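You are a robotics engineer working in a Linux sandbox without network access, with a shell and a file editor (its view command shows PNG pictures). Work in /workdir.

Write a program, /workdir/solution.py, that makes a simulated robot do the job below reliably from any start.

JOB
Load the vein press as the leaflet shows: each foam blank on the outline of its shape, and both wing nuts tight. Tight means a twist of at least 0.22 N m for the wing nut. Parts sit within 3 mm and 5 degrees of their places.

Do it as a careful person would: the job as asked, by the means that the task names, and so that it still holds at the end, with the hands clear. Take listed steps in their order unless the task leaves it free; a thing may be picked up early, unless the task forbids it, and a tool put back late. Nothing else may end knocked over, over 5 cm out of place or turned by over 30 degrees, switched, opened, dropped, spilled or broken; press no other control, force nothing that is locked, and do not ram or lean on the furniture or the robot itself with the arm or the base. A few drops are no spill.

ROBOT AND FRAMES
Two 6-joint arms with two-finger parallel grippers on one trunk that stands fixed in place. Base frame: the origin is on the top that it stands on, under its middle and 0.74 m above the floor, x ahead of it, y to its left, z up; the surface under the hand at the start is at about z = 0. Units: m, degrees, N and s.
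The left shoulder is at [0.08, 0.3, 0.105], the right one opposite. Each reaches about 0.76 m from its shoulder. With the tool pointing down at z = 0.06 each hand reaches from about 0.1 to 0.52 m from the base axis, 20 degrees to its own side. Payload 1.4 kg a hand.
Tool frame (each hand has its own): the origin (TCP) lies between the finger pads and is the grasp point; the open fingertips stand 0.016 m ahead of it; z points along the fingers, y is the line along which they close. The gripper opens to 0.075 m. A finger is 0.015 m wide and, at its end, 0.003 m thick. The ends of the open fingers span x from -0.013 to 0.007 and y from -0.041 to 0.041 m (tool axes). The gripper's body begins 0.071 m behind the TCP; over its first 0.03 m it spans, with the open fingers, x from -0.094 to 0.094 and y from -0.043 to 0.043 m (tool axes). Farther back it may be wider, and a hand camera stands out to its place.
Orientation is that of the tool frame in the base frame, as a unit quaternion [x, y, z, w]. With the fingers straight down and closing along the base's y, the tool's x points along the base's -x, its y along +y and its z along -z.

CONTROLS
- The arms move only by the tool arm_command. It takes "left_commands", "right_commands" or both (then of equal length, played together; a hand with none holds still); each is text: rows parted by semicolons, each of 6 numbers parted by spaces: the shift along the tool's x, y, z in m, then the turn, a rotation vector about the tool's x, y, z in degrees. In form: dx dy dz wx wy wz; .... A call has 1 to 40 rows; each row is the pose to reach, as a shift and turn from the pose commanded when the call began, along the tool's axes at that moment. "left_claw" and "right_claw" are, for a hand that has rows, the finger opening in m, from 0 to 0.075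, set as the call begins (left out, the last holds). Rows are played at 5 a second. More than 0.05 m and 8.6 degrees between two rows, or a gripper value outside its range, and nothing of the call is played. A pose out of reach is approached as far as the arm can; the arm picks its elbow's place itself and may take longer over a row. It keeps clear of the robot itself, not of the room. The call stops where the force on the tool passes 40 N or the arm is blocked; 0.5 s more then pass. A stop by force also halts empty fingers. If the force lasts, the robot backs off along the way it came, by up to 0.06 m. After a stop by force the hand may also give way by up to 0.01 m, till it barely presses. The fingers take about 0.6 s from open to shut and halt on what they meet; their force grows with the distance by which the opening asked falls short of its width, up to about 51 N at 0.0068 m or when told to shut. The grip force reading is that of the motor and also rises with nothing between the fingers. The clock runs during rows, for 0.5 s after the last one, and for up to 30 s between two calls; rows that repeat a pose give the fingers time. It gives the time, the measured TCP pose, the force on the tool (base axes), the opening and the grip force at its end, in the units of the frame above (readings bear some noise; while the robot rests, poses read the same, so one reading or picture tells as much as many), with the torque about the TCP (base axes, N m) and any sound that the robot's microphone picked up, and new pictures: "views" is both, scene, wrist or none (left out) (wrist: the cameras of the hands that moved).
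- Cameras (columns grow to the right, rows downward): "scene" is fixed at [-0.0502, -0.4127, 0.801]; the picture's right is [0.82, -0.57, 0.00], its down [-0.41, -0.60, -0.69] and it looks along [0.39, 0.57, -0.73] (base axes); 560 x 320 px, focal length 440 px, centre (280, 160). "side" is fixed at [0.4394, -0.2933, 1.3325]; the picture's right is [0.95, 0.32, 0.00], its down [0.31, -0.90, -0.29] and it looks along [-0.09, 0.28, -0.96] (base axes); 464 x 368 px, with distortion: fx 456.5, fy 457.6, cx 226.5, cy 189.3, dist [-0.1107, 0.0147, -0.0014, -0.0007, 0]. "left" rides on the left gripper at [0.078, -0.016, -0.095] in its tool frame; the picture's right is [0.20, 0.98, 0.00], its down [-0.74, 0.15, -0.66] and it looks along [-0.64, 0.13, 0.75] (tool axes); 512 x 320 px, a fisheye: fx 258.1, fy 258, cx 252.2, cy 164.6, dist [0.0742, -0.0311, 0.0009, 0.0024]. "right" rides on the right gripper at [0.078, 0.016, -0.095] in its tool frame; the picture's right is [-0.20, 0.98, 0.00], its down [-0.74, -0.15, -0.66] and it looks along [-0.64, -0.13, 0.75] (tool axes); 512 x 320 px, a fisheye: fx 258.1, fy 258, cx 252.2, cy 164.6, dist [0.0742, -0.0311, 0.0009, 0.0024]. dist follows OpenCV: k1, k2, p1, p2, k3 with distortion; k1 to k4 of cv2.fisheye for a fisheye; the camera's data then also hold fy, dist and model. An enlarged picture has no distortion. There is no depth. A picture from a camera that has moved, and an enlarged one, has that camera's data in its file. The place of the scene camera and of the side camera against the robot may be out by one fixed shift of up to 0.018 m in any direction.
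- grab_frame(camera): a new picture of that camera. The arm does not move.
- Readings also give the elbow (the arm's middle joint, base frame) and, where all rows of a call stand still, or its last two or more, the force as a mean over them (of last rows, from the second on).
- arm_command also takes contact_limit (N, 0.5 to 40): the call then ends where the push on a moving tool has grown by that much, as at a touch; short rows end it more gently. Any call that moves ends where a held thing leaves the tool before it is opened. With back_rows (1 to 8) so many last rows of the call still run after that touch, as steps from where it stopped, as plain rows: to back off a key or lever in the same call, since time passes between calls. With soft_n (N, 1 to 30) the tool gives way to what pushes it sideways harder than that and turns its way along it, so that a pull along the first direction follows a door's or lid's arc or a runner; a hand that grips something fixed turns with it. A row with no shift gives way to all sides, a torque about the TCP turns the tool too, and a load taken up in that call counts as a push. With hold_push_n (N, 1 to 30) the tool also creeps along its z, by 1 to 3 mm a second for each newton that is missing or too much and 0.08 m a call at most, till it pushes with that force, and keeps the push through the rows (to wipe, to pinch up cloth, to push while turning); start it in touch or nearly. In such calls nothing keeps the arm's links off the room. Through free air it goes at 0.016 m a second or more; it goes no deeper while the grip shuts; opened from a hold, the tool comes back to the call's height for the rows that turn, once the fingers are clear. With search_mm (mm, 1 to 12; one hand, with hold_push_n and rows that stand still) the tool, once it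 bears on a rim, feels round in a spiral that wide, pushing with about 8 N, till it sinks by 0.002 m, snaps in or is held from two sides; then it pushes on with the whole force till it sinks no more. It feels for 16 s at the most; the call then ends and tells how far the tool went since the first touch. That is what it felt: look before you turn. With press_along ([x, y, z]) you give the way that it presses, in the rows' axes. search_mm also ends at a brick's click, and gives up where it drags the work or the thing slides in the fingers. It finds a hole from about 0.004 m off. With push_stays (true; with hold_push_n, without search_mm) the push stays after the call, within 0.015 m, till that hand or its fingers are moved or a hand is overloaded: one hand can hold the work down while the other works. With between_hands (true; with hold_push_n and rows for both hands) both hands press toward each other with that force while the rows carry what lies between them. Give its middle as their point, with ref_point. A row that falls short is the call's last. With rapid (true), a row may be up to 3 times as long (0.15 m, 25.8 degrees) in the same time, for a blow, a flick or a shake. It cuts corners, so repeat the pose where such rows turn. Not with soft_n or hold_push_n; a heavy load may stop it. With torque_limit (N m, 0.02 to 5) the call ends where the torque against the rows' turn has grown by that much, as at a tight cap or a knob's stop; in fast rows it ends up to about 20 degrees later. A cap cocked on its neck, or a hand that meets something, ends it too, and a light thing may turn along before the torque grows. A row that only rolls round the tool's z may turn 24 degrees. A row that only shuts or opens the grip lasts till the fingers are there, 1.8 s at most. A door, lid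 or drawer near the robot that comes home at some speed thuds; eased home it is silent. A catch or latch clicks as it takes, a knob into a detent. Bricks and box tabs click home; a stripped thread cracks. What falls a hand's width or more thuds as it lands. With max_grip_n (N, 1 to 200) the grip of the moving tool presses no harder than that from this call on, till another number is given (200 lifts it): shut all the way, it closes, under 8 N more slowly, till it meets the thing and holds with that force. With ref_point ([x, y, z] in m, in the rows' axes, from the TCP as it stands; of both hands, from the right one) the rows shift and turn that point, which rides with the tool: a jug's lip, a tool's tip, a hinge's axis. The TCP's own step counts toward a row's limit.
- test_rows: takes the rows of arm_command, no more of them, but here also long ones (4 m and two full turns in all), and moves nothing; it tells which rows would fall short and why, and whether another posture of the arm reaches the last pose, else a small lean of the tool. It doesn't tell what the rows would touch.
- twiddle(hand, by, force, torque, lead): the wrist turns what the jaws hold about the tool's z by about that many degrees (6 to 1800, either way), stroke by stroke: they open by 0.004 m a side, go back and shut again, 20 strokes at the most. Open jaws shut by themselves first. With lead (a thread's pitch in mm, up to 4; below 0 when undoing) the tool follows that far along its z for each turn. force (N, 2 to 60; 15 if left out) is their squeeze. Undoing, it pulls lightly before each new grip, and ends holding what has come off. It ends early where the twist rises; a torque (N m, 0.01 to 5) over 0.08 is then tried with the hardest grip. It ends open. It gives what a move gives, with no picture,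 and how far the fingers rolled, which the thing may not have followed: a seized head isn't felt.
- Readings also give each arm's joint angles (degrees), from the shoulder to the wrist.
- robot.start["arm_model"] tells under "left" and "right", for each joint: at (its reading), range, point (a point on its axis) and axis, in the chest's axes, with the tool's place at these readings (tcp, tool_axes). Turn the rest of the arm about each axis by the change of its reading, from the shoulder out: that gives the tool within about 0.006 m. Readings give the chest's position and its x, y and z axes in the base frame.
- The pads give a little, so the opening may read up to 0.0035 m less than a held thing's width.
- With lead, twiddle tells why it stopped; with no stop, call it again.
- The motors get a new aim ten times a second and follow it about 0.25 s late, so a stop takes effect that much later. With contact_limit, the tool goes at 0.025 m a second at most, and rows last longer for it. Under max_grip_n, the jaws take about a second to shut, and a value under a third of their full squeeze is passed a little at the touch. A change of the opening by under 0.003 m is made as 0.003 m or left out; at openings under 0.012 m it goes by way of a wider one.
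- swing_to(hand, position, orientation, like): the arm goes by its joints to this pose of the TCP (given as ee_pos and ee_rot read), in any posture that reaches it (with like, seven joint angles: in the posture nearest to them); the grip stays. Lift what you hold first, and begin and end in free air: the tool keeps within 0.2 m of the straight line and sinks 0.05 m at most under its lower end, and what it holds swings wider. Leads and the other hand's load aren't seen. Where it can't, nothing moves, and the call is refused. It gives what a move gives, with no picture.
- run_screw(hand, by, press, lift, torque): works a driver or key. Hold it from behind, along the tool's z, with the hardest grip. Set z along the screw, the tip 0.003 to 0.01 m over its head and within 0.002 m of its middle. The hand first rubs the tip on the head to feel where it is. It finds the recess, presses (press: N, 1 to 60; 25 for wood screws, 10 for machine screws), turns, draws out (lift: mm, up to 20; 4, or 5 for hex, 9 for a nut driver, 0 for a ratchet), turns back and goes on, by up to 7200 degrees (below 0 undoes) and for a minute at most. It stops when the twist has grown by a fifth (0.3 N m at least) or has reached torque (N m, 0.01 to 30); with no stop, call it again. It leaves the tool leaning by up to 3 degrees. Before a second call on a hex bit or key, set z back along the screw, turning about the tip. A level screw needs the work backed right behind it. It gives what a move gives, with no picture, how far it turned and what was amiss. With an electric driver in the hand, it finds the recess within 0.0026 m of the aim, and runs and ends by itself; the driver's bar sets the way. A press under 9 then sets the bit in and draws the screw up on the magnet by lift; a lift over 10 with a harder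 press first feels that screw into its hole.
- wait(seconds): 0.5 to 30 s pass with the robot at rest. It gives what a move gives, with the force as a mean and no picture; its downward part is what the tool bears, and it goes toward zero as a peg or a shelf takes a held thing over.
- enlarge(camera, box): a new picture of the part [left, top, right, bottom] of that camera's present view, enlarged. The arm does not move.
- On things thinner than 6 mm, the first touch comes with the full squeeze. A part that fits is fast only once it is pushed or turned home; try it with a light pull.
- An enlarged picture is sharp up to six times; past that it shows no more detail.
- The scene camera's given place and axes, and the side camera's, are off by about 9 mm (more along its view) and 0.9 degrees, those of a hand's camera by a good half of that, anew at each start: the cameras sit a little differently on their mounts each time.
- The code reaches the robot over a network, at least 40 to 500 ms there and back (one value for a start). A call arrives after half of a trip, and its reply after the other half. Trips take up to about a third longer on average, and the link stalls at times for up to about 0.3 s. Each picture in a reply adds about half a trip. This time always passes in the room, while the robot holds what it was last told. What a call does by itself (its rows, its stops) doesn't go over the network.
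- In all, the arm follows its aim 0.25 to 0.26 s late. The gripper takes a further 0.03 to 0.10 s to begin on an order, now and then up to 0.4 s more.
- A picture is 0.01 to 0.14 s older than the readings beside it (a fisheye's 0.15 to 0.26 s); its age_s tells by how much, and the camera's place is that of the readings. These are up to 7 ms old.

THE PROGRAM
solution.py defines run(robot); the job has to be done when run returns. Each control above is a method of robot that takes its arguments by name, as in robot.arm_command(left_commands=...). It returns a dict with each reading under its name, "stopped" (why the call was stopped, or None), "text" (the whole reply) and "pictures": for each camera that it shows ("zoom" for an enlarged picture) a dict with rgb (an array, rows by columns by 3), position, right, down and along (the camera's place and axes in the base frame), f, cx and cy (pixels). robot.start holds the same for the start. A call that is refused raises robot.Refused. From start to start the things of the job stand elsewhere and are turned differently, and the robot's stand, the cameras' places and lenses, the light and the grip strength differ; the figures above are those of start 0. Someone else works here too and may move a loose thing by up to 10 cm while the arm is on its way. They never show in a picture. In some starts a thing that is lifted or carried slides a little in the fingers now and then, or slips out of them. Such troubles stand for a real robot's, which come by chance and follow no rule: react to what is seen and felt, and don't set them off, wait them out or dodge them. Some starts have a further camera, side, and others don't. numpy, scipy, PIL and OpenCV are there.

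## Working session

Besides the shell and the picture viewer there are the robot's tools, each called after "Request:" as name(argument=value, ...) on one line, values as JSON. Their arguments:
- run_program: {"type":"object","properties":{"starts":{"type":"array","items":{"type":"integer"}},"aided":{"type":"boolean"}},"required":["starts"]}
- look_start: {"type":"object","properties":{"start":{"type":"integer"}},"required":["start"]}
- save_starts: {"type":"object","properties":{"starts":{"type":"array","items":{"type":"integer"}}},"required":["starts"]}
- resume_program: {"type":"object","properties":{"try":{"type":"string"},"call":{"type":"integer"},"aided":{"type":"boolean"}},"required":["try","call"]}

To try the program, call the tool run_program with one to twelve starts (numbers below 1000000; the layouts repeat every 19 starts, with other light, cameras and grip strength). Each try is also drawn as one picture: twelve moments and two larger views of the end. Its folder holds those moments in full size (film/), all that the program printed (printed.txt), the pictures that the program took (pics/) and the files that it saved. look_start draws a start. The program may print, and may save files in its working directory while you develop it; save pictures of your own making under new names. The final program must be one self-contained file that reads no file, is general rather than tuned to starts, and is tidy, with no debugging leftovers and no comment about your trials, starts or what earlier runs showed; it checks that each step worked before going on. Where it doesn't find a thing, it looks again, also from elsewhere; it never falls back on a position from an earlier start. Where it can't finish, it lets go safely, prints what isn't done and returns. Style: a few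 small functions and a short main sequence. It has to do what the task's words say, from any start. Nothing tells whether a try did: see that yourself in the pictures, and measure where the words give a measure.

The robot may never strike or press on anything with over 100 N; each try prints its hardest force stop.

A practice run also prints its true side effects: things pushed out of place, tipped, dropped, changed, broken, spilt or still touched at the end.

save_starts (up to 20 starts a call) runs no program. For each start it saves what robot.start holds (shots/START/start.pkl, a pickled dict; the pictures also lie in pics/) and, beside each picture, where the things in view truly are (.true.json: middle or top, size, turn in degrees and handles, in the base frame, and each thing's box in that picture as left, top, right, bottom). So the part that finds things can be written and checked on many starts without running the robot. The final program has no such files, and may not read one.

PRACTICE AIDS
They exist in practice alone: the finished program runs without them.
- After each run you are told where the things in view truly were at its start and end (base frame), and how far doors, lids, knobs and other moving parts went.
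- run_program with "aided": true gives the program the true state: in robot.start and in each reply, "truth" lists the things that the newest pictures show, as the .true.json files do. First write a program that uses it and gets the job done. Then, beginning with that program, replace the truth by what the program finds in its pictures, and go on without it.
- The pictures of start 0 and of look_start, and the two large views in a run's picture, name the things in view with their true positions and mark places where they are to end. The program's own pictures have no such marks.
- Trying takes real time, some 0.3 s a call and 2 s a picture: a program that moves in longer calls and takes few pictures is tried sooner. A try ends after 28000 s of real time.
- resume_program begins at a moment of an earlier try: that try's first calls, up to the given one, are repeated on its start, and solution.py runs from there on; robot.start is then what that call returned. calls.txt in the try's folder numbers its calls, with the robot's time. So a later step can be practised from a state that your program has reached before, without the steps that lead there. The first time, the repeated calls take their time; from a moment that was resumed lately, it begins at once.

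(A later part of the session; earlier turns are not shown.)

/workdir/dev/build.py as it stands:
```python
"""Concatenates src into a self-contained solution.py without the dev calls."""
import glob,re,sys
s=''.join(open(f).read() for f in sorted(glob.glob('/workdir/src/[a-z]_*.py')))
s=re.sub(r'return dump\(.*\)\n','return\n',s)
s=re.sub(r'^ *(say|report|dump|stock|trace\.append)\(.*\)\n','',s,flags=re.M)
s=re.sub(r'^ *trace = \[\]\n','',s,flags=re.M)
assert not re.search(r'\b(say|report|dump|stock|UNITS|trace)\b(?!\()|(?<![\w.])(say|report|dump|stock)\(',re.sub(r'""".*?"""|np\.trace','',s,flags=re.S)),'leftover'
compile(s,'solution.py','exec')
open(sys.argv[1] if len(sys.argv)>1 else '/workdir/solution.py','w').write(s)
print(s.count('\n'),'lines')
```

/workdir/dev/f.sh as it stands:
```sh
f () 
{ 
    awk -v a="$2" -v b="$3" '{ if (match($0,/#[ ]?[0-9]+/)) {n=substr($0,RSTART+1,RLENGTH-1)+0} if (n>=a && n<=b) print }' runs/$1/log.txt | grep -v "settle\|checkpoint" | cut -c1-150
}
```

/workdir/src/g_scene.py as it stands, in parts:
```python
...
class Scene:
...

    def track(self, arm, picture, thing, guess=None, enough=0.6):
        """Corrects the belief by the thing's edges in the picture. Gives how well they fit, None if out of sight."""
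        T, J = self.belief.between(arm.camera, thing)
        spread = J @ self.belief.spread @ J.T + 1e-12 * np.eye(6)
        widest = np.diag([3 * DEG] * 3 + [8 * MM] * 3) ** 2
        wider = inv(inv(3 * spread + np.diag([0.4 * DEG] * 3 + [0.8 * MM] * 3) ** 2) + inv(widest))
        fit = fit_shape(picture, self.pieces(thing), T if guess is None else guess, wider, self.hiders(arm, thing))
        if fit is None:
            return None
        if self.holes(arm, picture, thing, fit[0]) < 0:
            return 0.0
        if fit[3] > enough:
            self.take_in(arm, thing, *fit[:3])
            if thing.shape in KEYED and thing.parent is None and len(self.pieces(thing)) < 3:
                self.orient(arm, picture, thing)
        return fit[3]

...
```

```bash
cd /workdir && cat src/j_job.py
```

```text
# ---------------------------------------------------------------- taking and placing

def lose(scene, arm, part, why):
    """Gives up the part's pose, and searches a picture of the place where it was."""
    part.last, part.local, part.parent, part.outline = carry(part.T, part.shape.middle), None, None, None
    scene.spot((arm, arm.reply, arm.shoot(part.last, part.shape.radius + 25 * MM)), part)
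    raise Trouble("the %s %s" % (part.name, why))


def confirm(scene, arm, part, wide=True):
    """Measures a part that the hand has come to. Raises Trouble if it has been moved."""
    if not look(scene, arm, part, wide):
        if part is scene.base:
            find_press(scene, arm)
            raise Trouble("the press has been moved")
        lose(scene, arm, part, "is not where it was")


def study(scene, part):
    """Measures a loose part anew from two places close by."""
    scene.lay(part, part.T)
    for arm, _, _ in itertools.islice(views(scene, part.T[:3, 3], 0.22), 2):
        confirm(scene, arm, part)


def refit_held(scene, part):
    """Searches a picture for a part that has slid or swung in the fingers."""
    arm, held, fits = part.parent, part.local, []
    picture = arm.shoot()
    swings = [turn("y", angle * DEG) for angle in (0, 12, -12, 25, -25)] + [turn("x", angle * DEG) for angle in (25, -25)]
    for swing, x, z in itertools.product(swings, (0, 7, -7), (0, 7)):
        slid = shift(*PAD + [x * MM, 0, z * MM]) @ swing @ shift(*-PAD)
        fits.append(scene.fit(arm, picture, part, inv(arm.camera.local) @ slid @ held, 4, 3))
    quality, seen = max(fits, key=lambda fit: fit[0])
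    part.put(arm.camera.T @ seen, 4, 3, arm)
    if quality > 0.5 and look(scene, arm, part, False):
        return True
    part.put(arm.T @ held, 4, 3, arm)
    return False


def pinched(part):
    """Whether the part, as it was measured, touches both fingers."""
    return all(gap(part.shape, part.T, pad.shape, pad.T) < 4 * MM for pad in part.parent.fingers)


def check_held(scene, part, also=()):
    """Measures how the part sits in the fingers. Tells whether it shows there; it is lost if they can shut."""
    arm = part.parent
    if arm.opening > 8 * MM:
        if part.shape in BLANKS:
            part.outline = part.shape.squashed(part.local[1, :3], arm.opening)
        part.loosen(0.7, (0.4, 0.4, 2))
        if (look(scene, arm, part, False, also) or refit_held(scene, part)) and pinched(part):
            return True
        arm.grip(0.0, arm.force)
    if arm.opening < 8 * MM:
        lose(scene, arm, part, "is not in the hand")
    return False


def pick(scene, part, hold):
    arm, expected = hold.arm, stance(part)
    part.tried.append(hold)
    above = lambda rise: shift(z=rise) @ stance(part) @ hold.tool
    travel(scene, arm, above(HOVER), opening_for(hold.width, hold.slack))
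    scene.lay(part, part.T)
    confirm(scene, arm, part)
    if part.shape is WASHER:
        part.local = part.local @ turn("z", heading(expected) - heading(part.T))
    off = twist_of(inv(expected) @ stance(part))
    if norm(off[:3]) > 8 * DEG or norm(off[3:]) > 8 * MM:
        raise Trouble("the %s needs another hold" % part.name)
    arm.settle(above(17 * MM), hold.slack / 5)
    confirm(scene, arm, part, False)
    arm.settle(above(4 * MM), 1 * MM, shake=0.8)
    arm.slide(above(0), shake=0.7)
    if arm.T[2, 3] - above(0)[2, 3] > 5 * MM:
        raise Trouble("the fingers do not get round the " + part.name)
    if part.shape in BLANKS and not hold.rest[2, 3]:
        arm.slide(above(-8 * MM), shake=0)
    lifted, upright = above(HOVER), part.T[2, 2] > 0.7
    if upright and part.shape not in BLANKS:
        part.put(arm.T @ pose(twist_of(inv(arm.T) @ part.T @ hold.tool) * [0, 1, 0, 1, 0, 1]) @ inv(hold.tool), 0.7, 0.8, arm)
    else:
        part.put(part.T, 3, 2, arm)
    if part.shape in BLANKS:
        arm.grip(hold.width - 4 * MM, 6)
    else:
        arm.grip(0.0, 200 if upright else 18)
    say("gripped", arm.opening, arm.reply[arm.hand + "_grasp_force"], twist_of(inv(lifted) @ shift(z=HOVER) @ arm.T) / UNITS)
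    arm.slide(lifted, shake=0)
    check_held(scene, part)
    part.tried.clear()


def let_go(scene, part, goal, rise):
    arm = part.parent
    arm.grip(opening_for(arm.opening))
    part.outline = None
    if goal.anchor is scene.board:
        part.put(settled(part.T), (1, 1, 5), (4, 4, 1))
    elif part.shape in BLANKS:
        part.put(goal.anchor.T @ goal.local, (0.3, 0.3, 4), (3, 3, 0.3), scene.base)
    else:
        part.put(goal.anchor.T @ goal.local, (0.1, 0.1, 0.3), (0.4, 0.4, 0.1), scene.base)
    arm.slide(shift(z=rise) @ arm.T, 15 * MM, shake=0)


def sight(scene, part, goal):
    """Measures the held part and what it is to go on, from one place."""
    if goal.anchor is scene.board:
        check_held(scene, part)
        return
    look(scene, part.parent, goal.anchor, False)
    if not check_held(scene, part, [goal.anchor]):
        raise Trouble("the %s does not show in the fingers" % part.name)


def target(part, goal, rise=0.0):
    """The tool's pose that holds the part so far above its goal, or the fingertips if they reach lower."""
    place = goal.anchor.T @ goal.local
    tool = place @ inv(part.local)
    tips = min(carry(tool @ at, shape.corners)[:, 2].min() for shape, at in hand(part.parent.opening)[:2])
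    return shift(z=rise + max(0, carry(place, part.shape.corners)[:, 2].min() - tips)) @ tool


def approach(scene, part, goal, rise):
    """Brings the part over its goal; a slab goes to one side, where it leaves the posts in view."""
    arm, over = part.parent, target(part, goal, rise)
    asides = (0.05, -0.08) if goal.anchor is scene.base and part.shape in SLABS else ()
    start = next((T for T in (over @ shift(y=y * arm.chain.side) for y in asides) if arm.joints_for(T) is not None
                  and clear(hand(arm.opening) + load(scene, arm), T, obstacles(scene), 8 * MM)), over)
    travel(scene, arm, start)
    arm.settle(start, 3 * MM)
    if goal.anchor is scene.board:
        look(scene, arm, part)
    else:
        scene.base.loosen((0, 0, 0.2), (0.3, 0.3, 0))
        confirm(scene, arm, scene.base)
        check_held(scene, part, [goal.anchor])


def misplaced(part, goal):
    """How far the part is from its goal, seen from above; a turn counts by how far it moves the part's ends."""
    off = twist_of(inv(goal.anchor.T @ goal.local) @ part.T)
    return max(norm(off[3:5]), abs(off[2]) * part.shape.radius * 0.8)


def set_down(scene, part, goal):
    """Puts the part on the board, or a blank on its mould, where it is measured before it is let go."""
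    arm, rise = part.parent, headroom(scene, goal)
    approach(scene, part, goal, rise)
    arm.settle(target(part, goal, 10 * MM), 1.5 * MM)
    sight(scene, part, goal)
    for _ in range(4):
        arm.settle(target(part, goal, 2.5 * MM), 0.7 * MM, shake=0.8)
        arm.slide(target(part, goal), shake=0.5)
        if goal.anchor is scene.board:
            break
        sight(scene, part, goal)
        report(scene, part, goal)
        if misplaced(part, goal) < 0.9 * MM:
            break
    let_go(scene, part, goal, rise)


def line_up(scene, part, goal):
    """Holds the part just over the posts. Gives the height from which it came."""
    arm, rise = part.parent, headroom(scene, goal)
    approach(scene, part, goal, rise)
    arm.settle(target(part, goal, rise - 10 * MM), 1 * MM)
    sight(scene, part, goal)
    arm.settle(target(part, goal, rise - 16 * MM), 0.5 * MM)
    report(scene, part, goal)
    return rise


def sinks(scene, part, goal, height, aside=(0, 0)):
    """Lowers the part to that height over its goal, and tells whether it got there."""
    arm = part.parent
    arm.slide(shift(*aside) @ target(part, goal, height), shake=0.7)
    say("down", round(height * 1e3), np.array(aside) / MM, twist_of(inv(target(part, goal, height)) @ arm.T) / UNITS, arm.reply[arm.hand + "_ft_force"])
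    return arm.T[2, 3] - target(part, goal, max(height, 0))[2, 3] < 4 * MM


def feel_down(scene, part, goal, height, asides):
    """Lowers the part to that height; where it catches, it is lifted a little and tried to one side after another."""
    arm = part.parent
    if sinks(scene, part, goal, height):
        return
    free = arm.T[2, 3] - target(part, goal)[2, 3] + 4 * MM
    for aside in asides:
        arm.slide(shift(*aside) @ target(part, goal, free), shake=0.8)
        if sinks(scene, part, goal, height - 1.5 * MM, aside):
            return
    raise Trouble("the %s does not go down its posts" % part.name)


def thread(scene, part, goal):
    """Feels for the posts with the part, and lowers it over them a little at a time."""
    rise = line_up(scene, part, goal)
    first, *others = *np.arange(rise - 28 * MM, 4 * MM, -14 * MM), -2 * MM
    feel_down(scene, part, goal, first, np.r_[ring(2 * MM, 6), ring(4 * MM, 10)])
    felt = np.diag([0, 0, (part.shape in SLABS) / (0.3 * DEG), 1 / (0.5 * MM), 1 / (0.5 * MM), 0]) ** 2
    part.loosen((0, 0, 0.3), (1, 1, 0))
    scene.belief.absorb(scene.base, part, shift(z=first) @ goal.local, felt, np.zeros(6))
    for height in others:
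        feel_down(scene, part, goal, height, ring(2.5 * MM, 6))
    report(scene, part, goal)
    let_go(scene, part, goal, rise)


def check_placed(scene, arm, part, goal):
    """Looks at the part that was let go, from elsewhere if need be. Tells whether it sits at its goal."""
    for retry in range(3):
        if retry:
            glance(scene, arm, part.T[:3, 3], 0.24)
        if look(scene, arm, part):
            break
    else:
        lose(scene, arm, part, "is not where it was put")
    if part.shape in BLANKS and goal.anchor is not scene.board:
        look(scene, arm, goal.anchor, False)
    say("placed", twist_of(inv(goal.anchor.T @ goal.local) @ part.T) / UNITS)
    return goal.anchor is not scene.board and (part.shape not in BLANKS or misplaced(part, goal) < 1.8 * MM)


def put(scene, part, goal):
    arm = part.parent
    if goal.anchor is not scene.base:
        set_down(scene, part, goal)
    elif part.shape is NUT:
        start_nut(scene, part, goal)
    else:
        thread(scene, part, goal)
    return check_placed(scene, arm, part, goal)


def put_aside(scene, part):
    set_down(scene, part, replan(scene, part, []))


def recover(scene, trouble):
    """Gets the hands into free air after a step that failed."""
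    say("TROUBLE", trouble)
    dump(scene, "trouble%d" % scene.arms[0].robot.n)
    for arm in scene.arms:
        with suppress(Trouble):
            retreat(scene, arm)
    for part in scene.parts:
        with suppress(Trouble):
            if part.parent in scene.arms:
                check_held(scene, part)


def bring(scene, part, goals):
    """Gets the part to one of the goals, taking it anew as often as that needs."""
    mishaps = 0
    for _ in range(16):
        find(scene, part)
        try:
            if part.parent not in scene.arms:
                if mishaps:
                    study(scene, part)
                hold, goal = plan(scene, part, goals)
                say("plan", part.name, hold.arm.hand, hold.cost, twist_of(hold.tool) / UNITS, goal.anchor.name)
                pick(scene, part, hold)
                mishaps = 0
                goal = as_held(scene, part, hold, goal)
            else:
                goal = replan(scene, part, goals if mishaps < 3 else [])
            if put(scene, part, goal):
                return dump(scene, "%s%d" % (part.name.split()[0], scene.parts.index(part)))
        except Trouble as trouble:
            mishaps += 1
            recover(scene, trouble)
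    raise Trouble("the %s could not be placed" % part.name)
```

```bash
cd /workdir && cat src/k_nuts.py src/l_main.py; cat dev/harness.py | head -170
```

```text
# ---------------------------------------------------------------- the wing nuts

def go_round(arm, centre, tool, first, last, step=7, **options):
    """Takes the tool round the upright through the centre, from one angle to another."""
    angles = np.linspace(first, last, int(abs(last - first) / (step * DEG)) + 2)[1:]
    corners = [arm.joints_for(centre @ turn("z", angle) @ tool, 0) for angle in angles]
    if any(q is None for q in corners):
        raise Trouble("out of reach")
    aims = arm.route(corners)
    arm.play(aims + aims[-1:], **options)


def start_nut(scene, nut, goal):
    """Presses the nut lightly on its post and turns it, till a light pull shows that the thread has caught."""
    arm = nut.parent
    line_up(scene, nut, goal)
    arm.slide(target(nut, goal, -4 * MM), shake=0.7)
    report(scene, nut, goal)
    centre, tool = scene.base.T @ goal.local, inv(nut.local)
    with suppress(Stiff):
        go_round(arm, shift(z=-4 * MM) @ centre, tool, 0, -FIRST_TURN, torque_limit=1.5 * SNUG)
    pressed = arm.T
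    arm.slide(shift(z=7 * MM) @ pressed, shake=0.6)
    say("pull", (arm.T[2, 3] - pressed[2, 3]) / MM, (inv(centre) @ pressed @ nut.local)[:3, 3] / MM)
    if arm.T[2, 3] - pressed[2, 3] > 3 * MM:
        raise Trouble("the wing nut has not caught")
    arm.slide(pressed, shake=0)
    turned = heading(inv(centre) @ nut.T)
    arm.grip(WINGS_CLEAR)
    nut.put(centre @ shift(z=turned / math.tau * PITCH) @ turn("z", turned), (0.3, 0.3, 5), 0.3, scene.base)


def turning_hold(scene, nut):
    """The hold in which a hand can turn the nut farthest on its post, and the angles between which it can."""
    centre, spans = scene.base.T @ shift(*nut.local[:3, 3]), []
    for hold in upright_holds(scene, nut):
        wide = hold._replace(width=43 * MM)
        free = 2 * "".join("-+"[can(scene, nut, centre @ turn("z", angle * DEG), wide, 0)] for angle in range(0, 360, 5))
        span = max(free.split("-"), key=len)
        spans.append((len(span), hold, free.index(span) * 5 * DEG))
        if len(span) > 44:
            break
    length, hold, low = max(spans, key=lambda span: span[0])
    if length < 37:
        raise Trouble("no hand can turn the wing nut")
    spare = max(length - 41, 0) / 4
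    return hold, low + spare * 5 * DEG, low + (length - 1 - spare) * 5 * DEG


def twist(arm):
    return arm.reply[arm.hand + "_ft_torque"][2]


def wind(arm, centre, tool, first, last, brisk):
    """Turns the gripped nut: briskly while it runs free, then by steps too small to raise the twist much over TWIST."""
    turned = lambda: (heading(inv(centre) @ arm.T @ inv(tool)) - first + 1.5 * math.pi) % math.tau - 1.5 * math.pi
    with suppress(Stiff):
        if brisk:
            go_round(arm, centre, tool, first, last, torque_limit=SNUG)
            return turned()
    angle = first + turned()
    while angle > last and twist(arm) < TWIST:
        step = min(4 * DEG, (TWIST + 0.15 - twist(arm)) / WRIST_STIFFNESS)
        go_round(arm, centre, tool, angle, angle - step)
        angle -= step
    return turned()


def stroke(scene, nut, hold, first, last):
    """Grips the nut's hub, turns it and lets go. Tells whether it was tight."""
    arm, place = hold.arm, shift(*nut.local[:3, 3])
    arm.slide(scene.base.T @ place @ turn("z", first) @ hold.tool, shake=0.7)
    arm.grip(0.0)
    try:
        if abs(arm.opening - 16 * MM) > 3 * MM:
            say("opening", arm.opening, arm.reply["text"][-600:])
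            raise Trouble("the fingers have missed the wing nut")
        turned = wind(arm, scene.base.T @ place, hold.tool, first, last, place[2, 3] > SEAT + 0.5 * MM)
        nut.local = nut.local @ shift(z=turned / math.tau * PITCH) @ turn("z", turned)
        say("stroke", round(turned / DEG), nut.local[2, 3] / MM, arm.reply[arm.hand + "_ft_torque"])
        return twist(arm) >= TWIST
    finally:
        arm.grip(WINGS_CLEAR)


def grip_angle(nut, high):
    """The highest angle at which the fingers get at the nut's hub, between its wings."""
    return min(high, high + ASKEW - (high + ASKEW - heading(nut.local)) % math.pi)


def screw(scene, nut, down_to):
    """Turns the nut by half turns till it is down to that height, or tight on its washer."""
    hold, low, high = turning_hold(scene, nut)
    arm, angle = hold.arm, grip_angle(nut, high)
    tool = scene.base.T @ shift(*nut.local[:3, 3]) @ turn("z", angle) @ hold.tool
    rise = next(z for z in (0.04, 0.03, 0.02, 0.01, 0) if z == 0 or arm.joints_for(shift(z=z) @ tool) is not None)
    travel(scene, arm, shift(z=rise) @ tool, WINGS_CLEAR)
    for count in range(24):
        left = (nut.local[2, 3] - down_to) / PITCH * math.tau
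        if left < 20 * DEG:
            return
        if count % 2 == 0 or nut.local[2, 3] < SEAT + 0.5 * MM:
            sight_nut(scene, arm, nut, count == 0)
        first = grip_angle(nut, high)
        go_round(arm, scene.base.T @ shift(*nut.local[:3, 3]), hold.tool, angle, first)
        angle = max(low, first - left, first - math.pi)
        if stroke(scene, nut, hold, first, angle):
            if nut.local[2, 3] < SEAT + 1.5 * MM:
                return
            raise Trouble("the wing nut is stuck above its washer")
    raise Trouble("the wing nut does not get tight")


def sight_nut(scene, arm, nut, wide):
    """Measures the press and how the nut stands on it; the fingers may have slid round its hub."""
    scene.base.loosen((0, 0, 0.2), (0.3, 0.3, 0))
    confirm(scene, arm, scene.base, wide)
    picture = arm.shoot(carry(nut.T, nut.shape.middle), 0.032)
    guesses = [inv(arm.camera.T) @ nut.T @ turn("z", yaw * DEG) for yaw in (0, 20, 40, -20, 70, 110, 140)]
    _, seen = max((scene.fit(arm, picture, nut, guess, (1, 1, 6), 1) for guess in guesses), key=lambda fit: fit[0])
    nut.loosen((0, 0, 25), (0.1, 0.1, 0.3))
    if (scene.track(arm, picture, nut, seen) or 0) <= 0.6:
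        raise Trouble("the wing nut does not show on its post")


# ---------------------------------------------------------------- the job

def on_posts(scene, height, xs=(0,), yaws=(0,)):
    return [Goal(scene.base, shift(x * MM, 0, height * MM) @ turn("z", yaw * DEG)) for x in xs for yaw in yaws]


def free_posts(scene, kind):
    return [x for x in POSTS if not any(part.parent is scene.base and part.local[0, 3] * x > 0 for part in kind)]


def insist(scene, step, *arguments):
    """Does a step, beginning it anew if it fails."""
    for retries in (4, 3, 2, 1, 0):
        try:
            return step(scene, *arguments)
        except Trouble as trouble:
            recover(scene, trouble)
            if not retries:
                raise


def find_all(scene):
    if scene.base.local is None:
        survey(scene)
    find(scene, scene.base)
    for part in scene.parts:
        with suppress(Trouble):
            find(scene, part)


def stack(scene):
    bring(scene, scene.teal, on_posts(scene, 14))
    bring(scene, scene.leaf, [Goal(scene.teal, shift(z=14 * MM))])
    bring(scene, scene.cream, on_posts(scene, 31))
    bring(scene, scene.petal, [Goal(scene.cream, shift(z=14 * MM))])
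    bring(scene, scene.blue, on_posts(scene, 48))
    bring(scene, scene.bar, on_posts(scene, 62, yaws=(0, 180)))
    for washer in scene.washers:
        bring(scene, washer, on_posts(scene, 76, free_posts(scene, scene.washers), range(0, 360, 20)))


def clamp(scene):
    """Runs both nuts down before either is tightened, so that the bar stays level."""
    for nut in scene.nuts:
        bring(scene, nut, on_posts(scene, 92.3, free_posts(scene, scene.nuts), range(0, 360, 10)))
        insist(scene, screw, nut, SEAT + 0.5 * MM)
        dump(scene, "down%d" % scene.nuts.index(nut))
    for nut in (scene.nuts[1], *scene.nuts):
        insist(scene, screw, nut, 0)


def leave(scene):
    """Puts down what a hand still holds, and takes both hands away."""
    for part in scene.parts:
        with suppress(Trouble):
            if part.parent in scene.arms:
                insist(scene, put_aside, part)
    for arm in scene.arms:
        with suppress(Trouble):
            retreat(scene, arm)
            insist(scene, park, arm)


def run(robot):
    scene = Scene(robot)
    try:
        insist(scene, find_all)
        stock(scene)
        dump(scene, "survey")
        stack(scene)
        clamp(scene)
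        print("The press is loaded and both wing nuts are tight.")
    except Trouble as trouble:
        missing = [part.name for part in scene.parts[1:] if part.parent is not scene.base]
        print("Not done: %s. The wing nuts are not tight. Not on the press: %s." % (trouble, ", ".join(missing) or "nothing"))
    leave(scene)
"""Dev harness: loads src, records calls, saves overlays, compares with the truth."""
import gzip,glob,pickle,time,os,traceback,sys
for _f in sorted(glob.glob('/workdir/src/[a-z]_*.py')): exec(compile(open(_f).read(),_f,'exec'))
np.set_printoptions(precision=1,suppress=True,linewidth=170)
from PIL import Image
LOG=open('log.txt','w',buffering=1)
NT=[0]
def say(*a):
    print(*a,file=LOG)
    if a[0] is not None and isinstance(a[0],str) and a[0]=='TROUBLE':
        NT[0]+=1
        if NT[0]>12: raise RuntimeError('too many troubles')
_init=Scene.__init__
def init(self,robot):
    _init(self,robot); robot.parts=self.parts
Scene.__init__=init
class Rec:
    def __init__(s,robot): s.r=robot;s.start=robot.start;s.Refused=robot.Refused;s.n=0;s.parts=[];s.fresh=[];s.truth={};s.t=0;s.log=[];s.note(robot.start)
    def note(s,o):
        s.t=o.get('t',s.t)
        if o.get('truth'):
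            s.fresh=o['truth']; held=[p.name.split()[0] for p in getattr(s,'parts',[]) if isinstance(p.parent,Arm)]
            for t in s.fresh:
                if 'yaw' not in t: continue
                L=s.truth.setdefault(t['name'],[]); c=np.array(t['centre'])
                d=[norm(c-x) for x in L]
                if L and min(d)<.004: continue
                if s.n>40 and L and not any(h in t['name'] for h in held) and 'plug' not in t['name']: say('MOVED #%d'%s.n,t['name'],L[int(np.argmin(d))]*1e3,'->',c*1e3,t['yaw'],t['tilt'])
                L.append(c)
    def __getattr__(s,n):
        if n.startswith('__'): raise AttributeError(n)
        def f(**kw):
            o=getattr(s.r,n)(**kw); s.n+=1; s.note(o)
            if o.get('stopped') or n in('twiddle',): say('  #',s.n,n,o.get('stopped'),o['text'][:300].replace('\n',' | ') if n=='twiddle' else '')
            for k in o:
                if 'out of reach' in k: say('  #',s.n,k[:200],str(o[k])[:300])
                if 'sound' in k or 'heard' in k: say('  #',s.n,k,o[k])
            return o
        return f
def overlay(pic,items,scale=1,gamma=1):
    im=cv2.resize((255*(pic.rgb/255)**gamma).astype(np.uint8),None,fx=scale,fy=scale,interpolation=cv2.INTER_CUBIC)
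    for shape,T,others in items:
        e,o=visible_edges(pic,shape,T,others)
        if len(e):
            for (x,y),k in zip((pic.project(carry(T,e[:,0]))+.5)*scale-.5,o): cv2.circle(im,(int(x*8),int(y*8)),6,(0,255,255) if k else (255,0,255),-1,cv2.LINE_AA,3)
    return im
def Ttruth(t,part):
    T=turn('z',t['yaw']*DEG); T[:3,3]=t['centre']; return T@shift(*-part.shape.middle)
UNITS=np.r_[[DEG]*3,[MM]*3]
FRAME=[np.eye(4)]
def truth_of(R,p):
    c=carry(inv(FRAME[0])@p.T,p.shape.middle)
    ts=[t for t in getattr(R,'fresh',[]) if p.name.split()[-1 if p.name in('press base','board') else 0] in t['name'] and 'leaflet' not in t['name'] and 'yaw' in t]
    return min(ts,key=lambda t:norm(t['centre']-c)) if ts else None
def err(R,p):
    t=truth_of(R,p)
    if t is None: return None
    if p.shape is BASE and abs((math.degrees(math.atan2(p.T[1,0],p.T[0,0]))-t['yaw']+180)%360-180)<10: FRAME[0]=p.T@inv(Ttruth(t,p))
    T=inv(FRAME[0])@p.T
    d=(carry(T,p.shape.middle+([.001,-.002,0] if p.shape is LEAF else np.zeros(3)))-t['centre'])*1e3
    m=360 if p.shape in KEYED+BLANKS else 180
    return np.r_[d,(math.degrees(math.atan2(T[1,0],T[0,0]))-t['yaw']+m/2)%m-m/2]
def report(scene,part,goal):
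    """true place of the held part against the base, and the believed one"""
    R=scene.arms[0].robot; arm=part.parent
    if not R.fresh: return
    R.grab_frame(camera=arm.hand)
    tb,tp=truth_of(R,scene.base),truth_of(R,part)
    rel=inv(scene.base.T)@part.T
    bel=np.r_[carry(rel,part.shape.middle+([.001,-.002,0] if part.shape is LEAF else np.zeros(3)))*1e3,math.degrees(math.atan2(rel[1,0],rel[0,0])),math.degrees(math.acos(min(1,rel[2,2])))]
    tr=None if not(tb and tp) else np.r_[carry(inv(Ttruth(tb,scene.base)),tp['centre'])*1e3,(tp['yaw']-tb['yaw']+180)%360-180,tp['tilt']]
    say('   #%d REPORT'%R.n,part.name,'believed',bel,'true',tr)
_fit_shape=fit_shape; LASTFIT=[None]
def fit_shape(*a):
    LASTFIT[0]=a; return _fit_shape(*a)
_stock=Scene.take_stock
def take_stock(self,shots):
    R=self.arms[0].robot
    if isinstance(R,Rec):
        lean=lambda r:{k:v for k,v in r.items() if k!='pictures'}
        pickle.dump((R.start,[(a.hand,lean(r),p) for a,r,p in shots],[a.camera.local for a in self.arms]),open('shots.pkl','wb'))
    _stock(self,shots)
Scene.take_stock=take_stock
_track=Scene.track
def track(self,arm,picture,thing,guess=None,enough=.6):
    before=inv(arm.camera.T)@thing.T
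    q=_track(self,arm,picture,thing,guess,enough)
    if q is not None and thing.name!='finger' and getattr(self,'verbose',True):
        R=arm.robot; d=twist_of(inv(before)@inv(arm.camera.T)@thing.T)
        if picture.bend is None or (q<.6 and thing is not self.board) or norm(d[3:])>.004:
            say('   #%d %s %s %s q%.2f moved'%(R.n,arm.hand[0],'wide' if picture.bend is not None else 'zoom',thing.name,q),np.r_[d[:3]/DEG,d[3:]/MM],'err',err(R,thing))
    if getattr(self,'verbose',True) and thing.name!='finger' and (picture.bend is None or not os.path.exists('ov/%04d.jpg'%arm.robot.n)):
        os.makedirs('ov',exist_ok=True)
        if picture.bend is None and q is not None and q<.6:
            with gzip.open('ov/fit%04d%s.pkl.gz'%(arm.robot.n,thing.name[:3]),'wb',1) as f: pickle.dump(LASTFIT[0],f)
        Image.fromarray(overlay(picture,[(p.outline or p.shape,inv(arm.camera.T)@p.T,self.hiders(arm,p)+[(o.shape,inv(arm.camera.T)@o.T,0) for o in self.known() if o.parent is p]) for p in self.known()])).save('ov/%04d.jpg'%arm.robot.n,quality=92)
    return q
Scene.track=track
def dump(scene,name):
    R=scene.arms[0].robot
    for a in scene.arms: a.robot=None
    shapes={id(v):k for k,v in globals().items() if isinstance(v,Shape)}; shapes.update({id(f):('FINGERS',i) for i,f in enumerate(FINGERS)})
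    shapes.update({id(globals()[k]):k for k in 'TAN SLATE TEAL CREAM BLUE SILVER STEEL GREEN RED BLACK GOLD'.split()})
    if hasattr(scene,'goal'): scene.goal=tuple(scene.goal)
    class P(pickle.Pickler):
        def persistent_id(s,o): return shapes.get(id(o))
    with open('%s.pkl'%name,'wb') as f: P(f).dump((R.n,scene))
    for a in scene.arms: a.robot=R
    say('== checkpoint',name,'call',R.n,'t',R.t)
def restore(R,path):
    class U(pickle.Unpickler):
        def persistent_load(s,k): return FINGERS[k[1]] if isinstance(k,tuple) else globals()[k]
    R.n,scene=U(open(path,'rb')).load()
    for a in scene.arms: a.robot=R
    R.parts=scene.parts
    for p in scene.parts: p.__dict__.setdefault('tried',[])
    if hasattr(scene,'goal'): scene.goal=Goal(*scene.goal)
    return scene
def stock(scene):
    R=scene.arms[0].robot
    say('offsets',[a.errors[:6]/DEG for a in scene.arms])
    for p in [scene.board]+scene.parts: say('  ',p.name,None if p.local is None else (np.round(p.T[:3,3]*1e3),round(math.degrees(math.atan2(p.T[1,0],p.T[0,0]))),round(float(p.keyed),1),err(R,p)))
def nuts(R): say('      nuts',[(t['centre'],t['yaw'],t['tilt'],t['foot_top_z']) for t in getattr(R,'fresh',[]) if 'nut' in t['name']])
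main=run
def full(robot):
    R=Rec(robot); t0=time.time()
    try: main(R)
    except Exception: say(traceback.format_exc()); print('CRASH',traceback.format_exc().splitlines()[-1])
    say('END calls',R.n,'t',R.t,'real',round(time.time()-t0))

def resume(path,todo):
    def go(robot):
        R=Rec(robot); t0=time.time()
        try:
            scene=restore(R,path); todo(scene)
        except Exception: say(traceback.format_exc()); print('CRASH',traceback.format_exc().splitlines()[-1])
        say('END calls',R.n,'t',R.t,'real',round(time.time()-t0))
    return go
def finish(scene):
    """the rest of the job, from whatever is on the press"""
    real=bring
    def skip(scene,part,goals):
        if part.parent is not scene.base: real(scene,part,goals)
    globals()['bring']=skip
    try:
        stack(scene); clamp(scene); print('done')
    except Trouble as e: print('Not done',e)
    leave(scene)
```

```bash
cd /workdir && cp -r src dev/src_046 && sed -i 's/def track(self, arm, picture, thing, guess=None, enough=0.6):/def track(self, arm, picture, thing, guess=None):/; s/if fit\[3\] > enough:/if fit[3] > 0.6:/' src/g_scene.py && sed -i 's/def track(self,arm,picture,thing,guess=None,enough=.6):/def track(self,arm,picture,thing,guess=None):/; s/q=_track(self,arm,picture,thing,guess,enough)/q=_track(self,arm,picture,thing,guess)/' dev/harness.py && python3 dev/build.py && awk 'length>125' solution.py | wc -l; . dev/f.sh; f 045_start22 690 860 | cut -c1-220 | head -120; ls runs | grep 045
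```

```text
1838 lines
7
   #696 r zoom wing nut q0.94 moved [-0.4  0.3 -0.2  0.1  0.7  0.7] err [ 0.4 -1.2 -0.6  0.2]
   #698 r zoom wing nut q0.94 moved [ 0.  -0.1 -0.1  0.7 -0.   0.1] err [ 0.4 -1.2 -0.6  0.2]
TROUBLE the fingers do not get round the wing nut
   #711 l zoom wing nut q0.90 moved [ 0.3  0.2  1.6  0.   0.4 -0.1] err [-1.3 -1.   0.7  0.1]
   #714 l wide press base q0.56 moved [-0. -0. -0.  0.  0.  0.] err [ 0. -0.  0.  0.]
   #715 l zoom wing nut q0.82 moved [ 0.4 -0.1 -0.1 -0.   0.1 -0.1] err [-0.6 -1.6  0.4  0.1]
plan wing nut right 2.6666666666666665 [ 94.8 -94.8  48.3   0.    8.6  22.7] board
   #719 r zoom wing nut q0.97 moved [-0.3  0.2  0.1  0.1  0.7  0.8] err [ 0.9 -0.7 -0.7 -0. ]
   #723 r zoom wing nut q0.93 moved [ 0.1 -0.   0.  -0.6  0.5 -0.3] err [ 0.9 -0.8 -0.6 -0.1]
TROUBLE the fingers do not get round the wing nut
   #736 l zoom wing nut q0.79 moved [ 0.   1.2  0.9 -0.1 -0.3  0.1] err [-0.1 -1.4 -0.7 -0.1]
   #740 l zoom wing nut q0.78 moved [ 0.2  0.1  0.1  0.2 -0.1  0.3] err [ 0.4 -1.8 -1.6 -0.1]
plan wing nut right 3.466666666666667 [ 94.8 -94.8  48.3   0.    8.6  22.7] board
   #744 r zoom wing nut q0.97 moved [0.  0.1 0.  0.  0.3 0.3] err [ 1.  -0.5 -0.8 -0.2]
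   #748 r zoom wing nut q0.91 moved [-0.1 -0.1 -0.   0.7  0.1  0.3] err [ 1.  -0.7 -0.7 -0.2]
TROUBLE the fingers do not get round the wing nut
   #761 l zoom wing nut q0.83 moved [0.5 0.2 0.7 0.1 0.3 0. ] err [ 0.6 -1.4 -0.   0.2]
   #765 l zoom wing nut q0.83 moved [-0.1  0.  -0.   0.3 -0.7  0.3] err [ 1.2 -1.4  0.3  0.2]
plan wing nut left 3.5 [ 82.3  82.3 -59.8  -0.    8.   20.1] board
   #767 l wide press base q0.57 moved [-0. -0. -0.  0.  0.  0.] err [ 0.  0. -0.  0.]
   #768 l zoom wing nut q0.91 moved [-0.5 -0.3 -0.8  0.2 -1.   0.4] err [ 0.6 -0.7  0.1 -0.1]
   #770 l zoom wing nut q0.95 moved [ 0.1  0.4  0.9  1.6  0.4 -0.3] err [ 0.5 -0.5  0.4  0.2]
TROUBLE the fingers do not get round the wing nut
MOVED #779 wing nut [139. -14.   8.] -> [129. -11.   8.] -23.0 90
   #781 l wide wing nut q0.17 moved [ 0.  0. -0.  0.  0.  0.] err [10.5 -3.5  0.4 35.2]
   #781 l wide press base q0.22 moved [ 0.  0. -0. -0.  0. -0.] err [ 0. -0.  0.  0.]
   #782 l zoom wing nut q0.98 moved [ -7.  -33.4  -4.1  -2.3  -1.2  -0.9] err [ 1.5 -2.4 -1.5  0.9]
   #786 l zoom wing nut q0.86 moved [-0.4 -0.1  0.2  0.2 -0.  -0.1] err [ 1.5 -2.1 -1.3  0.6]
plan wing nut right 1.6666666666666667 [ 98.9 -98.9  44.    0.    8.1  24.5] board
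   #789 r wide press base q0.56 moved [-0. -0. -0.  0.  0.  0.] err [ 0. -0. -0.  0.]
   #790 r zoom wing nut q0.93 moved [-0.1  0.4 -0.1 -0.1  0.4  0.5] err [ 0.1 -0.5 -0.   0.3]
   #795 r zoom wing nut q0.84 moved [ 0.  -0.1 -0.1  1.   0.1 -0.3] err [ 0.1 -0.6 -0.   0.5]
TROUBLE the fingers do not get round the wing nut
   #807 l wide press base q0.46 moved [-0. -0. -0. -0. -0.  0.] err [0. 0. 0. 0.]
   #808 l zoom wing nut q0.87 moved [ 0.4  0.3 -0.3 -0.1 -0.2 -0.3] err [-1.  -1.9 -0.6  1. ]
   #812 l zoom wing nut q0.94 moved [-0.3 -0.2  0.3  0.1 -0.1 -0.1] err [-1.1 -1.5 -0.5  0.8]
plan wing nut left 4.3 [ 82.3  82.3 -59.8  -0.    8.   20.1] board
   #815 l zoom wing nut q0.90 moved [-0.1  0.4  1.2  0.1 -0.1  0.2] err [ 1.  -1.4 -0.6  0.7]
   #822 l zoom wing nut q0.87 moved [-0.1  0.2  0.1  1.3 -0.5 -1.1] err [ 1.  -1.5 -0.6  0.7]
TROUBLE the fingers do not get round the wing nut
   #834 l zoom wing nut q0.85 moved [-0.1 -0.2  3.1  0.3  0.5 -0.3] err [-1.4 -1.5 -0.   1.3]
   #837 l wide press base q0.55 moved [ 0. -0. -0.  0.  0.  0.] err [ 0. -0.  0.  0.]
   #838 l zoom wing nut q0.79 moved [ 0.1 -0.  -0.1  0.  -0.1 -0.3] err [-1.2 -1.1 -0.3  1.1]
plan wing nut left 5.1 [ 82.3  82.3 -59.8  -0.    8.   20.1] board
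   #841 l zoom wing nut q0.88 moved [-0.2  0.4  0.8  0.1 -0.2  0.2] err [ 1.  -1.  -0.6  0.7]
   #848 l zoom wing nut q0.86 moved [-0.2 -0.6  0.6  0.3  0.2 -0.5] err [ 1.  -2.  -0.6  2.3]
TROUBLE the fingers do not get round the wing nut
   #860 l zoom wing nut q0.81 moved [ 0.4 -0.1  0.9  0.  -0.  -0.3] err [-2.  -1.2 -0.4  1. ]
045_start22
```

Request:
run_program(starts=[38,55])

```text
start 38: the program ran to its end; ended at 1714 s after 907 calls; force stops 0; side effects: none; picture: runs/047_start38/film.png
truly, at the start (base frame, m): press base middle [0.33, 0.1, 0.056], turned -90.0 degrees; teal mould middle [0.355, 0.315, 0.016], turned -90.0 degrees; foam leaf blank middle [0.363, -0.071, 0.019], turned -90.0 degrees; cream mould middle [0.45, 0.315, 0.016], turned -90.0 degrees; foam petal blank middle [0.275, -0.07, 0.019], turned -90.0 degrees; blue mould middle [0.216, 0.399, 0.016], turned 117.0 degrees; clamp bar middle [0.455, 0.1, 0.016], turned -90.0 degrees; thick washer middle [0.418, -0.064, 0.014], turned -152.0 degrees; thick washer middle [0.43, -0.016, 0.014], turned -139.0 degrees; wing nut middle [0.351, -0.188, 0.018], turned 83.0 degrees; wing nut middle [0.192, 0.04, 0.008], turned 115.0 degrees; red plug middle [0.376, -0.409, 0.007], turned -90.0 degrees; red plug middle [0.376, -0.481, 0.007], turned -90.0 degrees; press work board middle [0.35, 0.1, 0.009], turned -90.0 degrees; red lead middle [0.267, -0.445, 0.003]; vein press leaflet middle [0.605, 0.137, 0.133], turned -90.0 degrees
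truly, at the end (base frame, m): press base middle [0.33, 0.101, 0.056], turned -90.0 degrees; teal mould middle [0.331, 0.101, 0.03], turned -90.0 degrees; foam leaf blank middle [0.33, 0.099, 0.038], turned -91.0 degrees; cream mould middle [0.33, 0.102, 0.047], turned -91.0 degrees; foam petal blank middle [0.331, 0.101, 0.055], turned -90.0 degrees; blue mould middle [0.331, 0.101, 0.063], turned -91.0 degrees; clamp bar middle [0.331, 0.101, 0.077], turned -91.0 degrees; thick washer middle [0.33, 0.031, 0.088], turned -163.0 degrees; thick washer middle [0.332, 0.171, 0.089], turned 131.0 degrees; wing nut middle [0.331, 0.171, 0.105], turned 90.0 degrees; wing nut middle [0.33, 0.031, 0.105], turned -64.0 degrees; red lead middle [0.267, -0.445, 0.003]; red plug middle [0.376, -0.409, 0.007], turned -90.0 degrees; red plug middle [0.376, -0.481, 0.007], turned -90.0 degrees; white plug middle [0.376, -0.558, 0.007], turned -90.0 degrees; press work board middle [0.35, 0.101, 0.009], turned -90.0 degrees
The press is loaded and both wing nuts are tight.

start 55: the program ran to its end; ended at 1910 s after 905 calls; force stops 0; side effects: none; picture: runs/047_start55/film.png
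truly, at the start (base frame, m): press base middle [0.33, 0.1, 0.056], turned -90.0 degrees; teal mould middle [0.355, 0.315, 0.016], turned -90.0 degrees; foam leaf blank middle [0.363, -0.071, 0.019], turned -90.0 degrees; cream mould middle [0.45, 0.315, 0.016], turned -90.0 degrees; foam petal blank middle [0.275, -0.07, 0.019], turned -90.0 degrees; blue mould middle [0.195, 0.158, 0.015], turned 57.0 degrees; clamp bar middle [0.455, 0.1, 0.016], turned -90.0 degrees; thick washer middle [0.417, -0.089, 0.014], turned -177.0 degrees; thick washer middle [0.409, 0.089, 0.014], turned -25.0 degrees; wing nut middle [0.395, -0.169, 0.018], turned -179.0 degrees; wing nut middle [0.486, -0.153, 0.018], turned 130.0 degrees; red plug middle [0.376, -0.409, 0.007], turned -90.0 degrees; red plug middle [0.376, -0.481, 0.007], turned -90.0 degrees; press work board middle [0.35, 0.1, 0.009], turned -90.0 degrees; red lead middle [0.267, -0.445, 0.003]; white plug middle [0.376, -0.558, 0.007], turned -90.0 degrees
truly, at the end (base frame, m): press base middle [0.331, 0.101, 0.056], turned -90.0 degrees; teal mould middle [0.331, 0.101, 0.03], turned -90.0 degrees; foam leaf blank middle [0.331, 0.098, 0.038], turned -90.0 degrees; cream mould middle [0.331, 0.101, 0.047], turned -90.0 degrees; foam petal blank middle [0.331, 0.101, 0.055], turned -91.0 degrees; blue mould middle [0.33, 0.101, 0.063], turned -90.0 degrees; clamp bar middle [0.33, 0.102, 0.077], turned -90.0 degrees; thick washer middle [0.329, 0.031, 0.089], turned 175.0 degrees; thick washer middle [0.33, 0.171, 0.088], turned -115.0 degrees; wing nut middle [0.331, 0.171, 0.105], turned -59.0 degrees; wing nut middle [0.33, 0.031, 0.105], turned 66.0 degrees; red lead middle [0.267, -0.445, 0.003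]; red plug middle [0.376, -0.409, 0.007], turned -90.0 degrees; red plug middle [0.376, -0.481, 0.007], turned -90.0 degrees; white plug middle [0.376, -0.558, 0.007], turned -90.0 degrees; press work board middle [0.35, 0.101, 0.009], turned -90.0 degrees
The press is loaded and both wing nuts are tight.
```

```bash
cd /workdir && ls runs/047_start55 runs/046_start30 | head -70; cat runs/047_start55/printed.txt | head; grep -h -A1 "REPORT \(leaf\|petal\)" runs/046*/log.txt | grep -v '^--' | cut -c1-200 | head -40
```

```text
runs/046_start30:
blue2.pkl
calls.txt
clamp4.pkl
cream3.pkl
down0.pkl
down1.pkl
film
film.png
leaf5.pkl
log.txt
ov
petal6.pkl
pics
printed.txt
shots.pkl
solution.py
survey.pkl
teal1.pkl
trouble166.pkl
trouble97.pkl
washer7.pkl
washer8.pkl
wing10.pkl
wing9.pkl

runs/047_start55:
calls.txt
film
film.png
pics
printed.txt
solution.py
The press is loaded and both wing nuts are tight.
   #105 REPORT leaf blank believed [ 0.3 -2.1 34.6  0.1  0.4] true [ 0. -2. 34.  0.  1.]
   #109 l zoom leaf blank q0.96 moved [ 0.  -0.3  0.5 -0.6  0.1  0.7] err [-0.  -0.5  0.4 -0. ]
   #182 REPORT petal blank believed [-0.9 -1.  53.3  0.4  0.4] true [-1. -1. 52.  0.  1.]
      settle 0.7 [0.4]
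   #188 REPORT petal blank believed [-0.7 -0.7 53.3 -0.   0.2] true [-1. -1. 52.  0.  1.]
   #192 l zoom petal blank q0.98 moved [ 0.  -0.3  0.3 -0.4  0.2  0.4] err [-1.1 -0.7 -0.2  0.4]
   #104 REPORT leaf blank believed [ 1.2 -1.9 34.1  0.2  0.1] true [ 2. -2. 33.  0.  1.]
   #107 l wide wing nut q0.43 moved [-0. -0.  0.  0. -0.  0.] err [ 1.  -1.9 -1.1 -0.7]
   #187 REPORT petal blank believed [ 0.5  0.3 51.5  0.   0.1] true [ 1.  0. 50.  0.  1.]
   #190 l wide wing nut q0.22 moved [ 0.  0. -0.  0. -0.  0.] err [-1.4  1.1 -2.5  1.1]
   #148 REPORT leaf blank believed [ 1.2 -0.9 30.2 -0.4  0.2] true [ 2.  0. 30.  0.  0.]
      settle 0.7 [1.1 0.5]
   #155 REPORT leaf blank believed [ 0.6 -0.9 30.4 -0.1  0.3] true [ 1.  0. 30.  0.  1.]
   #158 l wide wing nut q0.53 moved [-0.  0. -0.  0.  0.  0.] err [ 0.8  2.6  0.2 -0.3]
   #252 REPORT petal blank believed [ 0.3  0.8 55.1 -0.4  0.8] true [ 1.  1. 55.  0.  1.]
      settle 0.7 [1.4 1.1 0.7 1.2 0.5]
   #262 REPORT petal blank believed [ 1.  -0.6 55.3  0.2  0.5] true [ 2.  0. 55.  0.  0.]
      settle 0.7 [1.4 0.9 2.3 0.4]
   #271 REPORT petal blank believed [ 0.1 -0.3 55.2  0.1  0.2] true [ 1.  0. 55.  0.  0.]
   #274 l wide wing nut q0.49 moved [-0.  0. -0. -0. -0.  0.] err [ 0.4  2.5  0.2 -0.4]
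   #118 REPORT leaf blank believed [ 0.9 -1.3 35.1  0.5  1. ] true [ 1. -1. 34.  0.  1.]
      settle 0.7 [0.7]
   #124 REPORT leaf blank believed [ 2.3 -1.2 35.4  0.2  0.6] true [ 3. -1. 34.  0.  1.]
      settle 0.7 [0.6]
   #130 REPORT leaf blank believed [ 1.4 -0.6 35.6  0.2  0.6] true [ 2.  0. 34.  0.  1.]
      settle 0.7 [1.3 0.8 1.  1.1 0.8 0.3]
   #141 REPORT leaf blank believed [ 1.4 -2.  36.  -0.1  0.2] true [ 2. -2. 35.  0.  1.]
   #144 l wide wing nut q0.41 moved [-0. -0.  0.  0.  0. -0.] err [-0.1 -1.9 -2.2  2.3]
   #218 REPORT petal blank believed [-0.3  0.5 52.2  0.3  0.5] true [ 0.  0. 51.  0.  0.]
   #221 l wide wing nut q0.43 moved [-0. -0.  0. -0. -0. -0.] err [-0.  -2.3 -2.4  2.3]
   #111 REPORT leaf blank believed [ 1.5 -1.  36.4  0.   0.3] true [ 2. -1. 36.  0.  1.]
   #114 l wide wing nut q0.60 moved [ 0.  0.  0.  0. -0.  0.] err [ 0.4  0.7 -1.9  0.2]
   #186 REPORT petal blank believed [ 0.5  1.3 52.1 -0.   0.1] true [ 1.  2. 51.  0.  1.]
      settle 0.7 [1.2 1.1 0.6]
   #194 REPORT petal blank believed [ 0.7  1.2 53.2  0.   0.3] true [ 2.  1. 52.  0.  1.]
   #198 l zoom petal blank q0.98 moved [ 0.  -0.2 -0.2 -0.1  0.   0.3] err [ 0.4  0.7 -0.5  0.3]
   #102 REPORT leaf blank believed [ 1.  -1.4 35.9  0.1  0.2] true [ 1. -1. 35.  0.  0.]
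   #105 l wide wing nut q0.45 moved [-0. -0. -0.  0. -0. -0.] err [-1.3 -3.9 -2.2 -0.3]
   #180 REPORT petal blank believed [ 0.1  0.5 52.6 -0.2  0.2] true [ 0.  0. 52.  0.  1.]
   #183 l wide wing nut q0.47 moved [-0.  0.  0.  0.  0. -0.] err [-1.4 -4.1 -1.8 -0.4]
```

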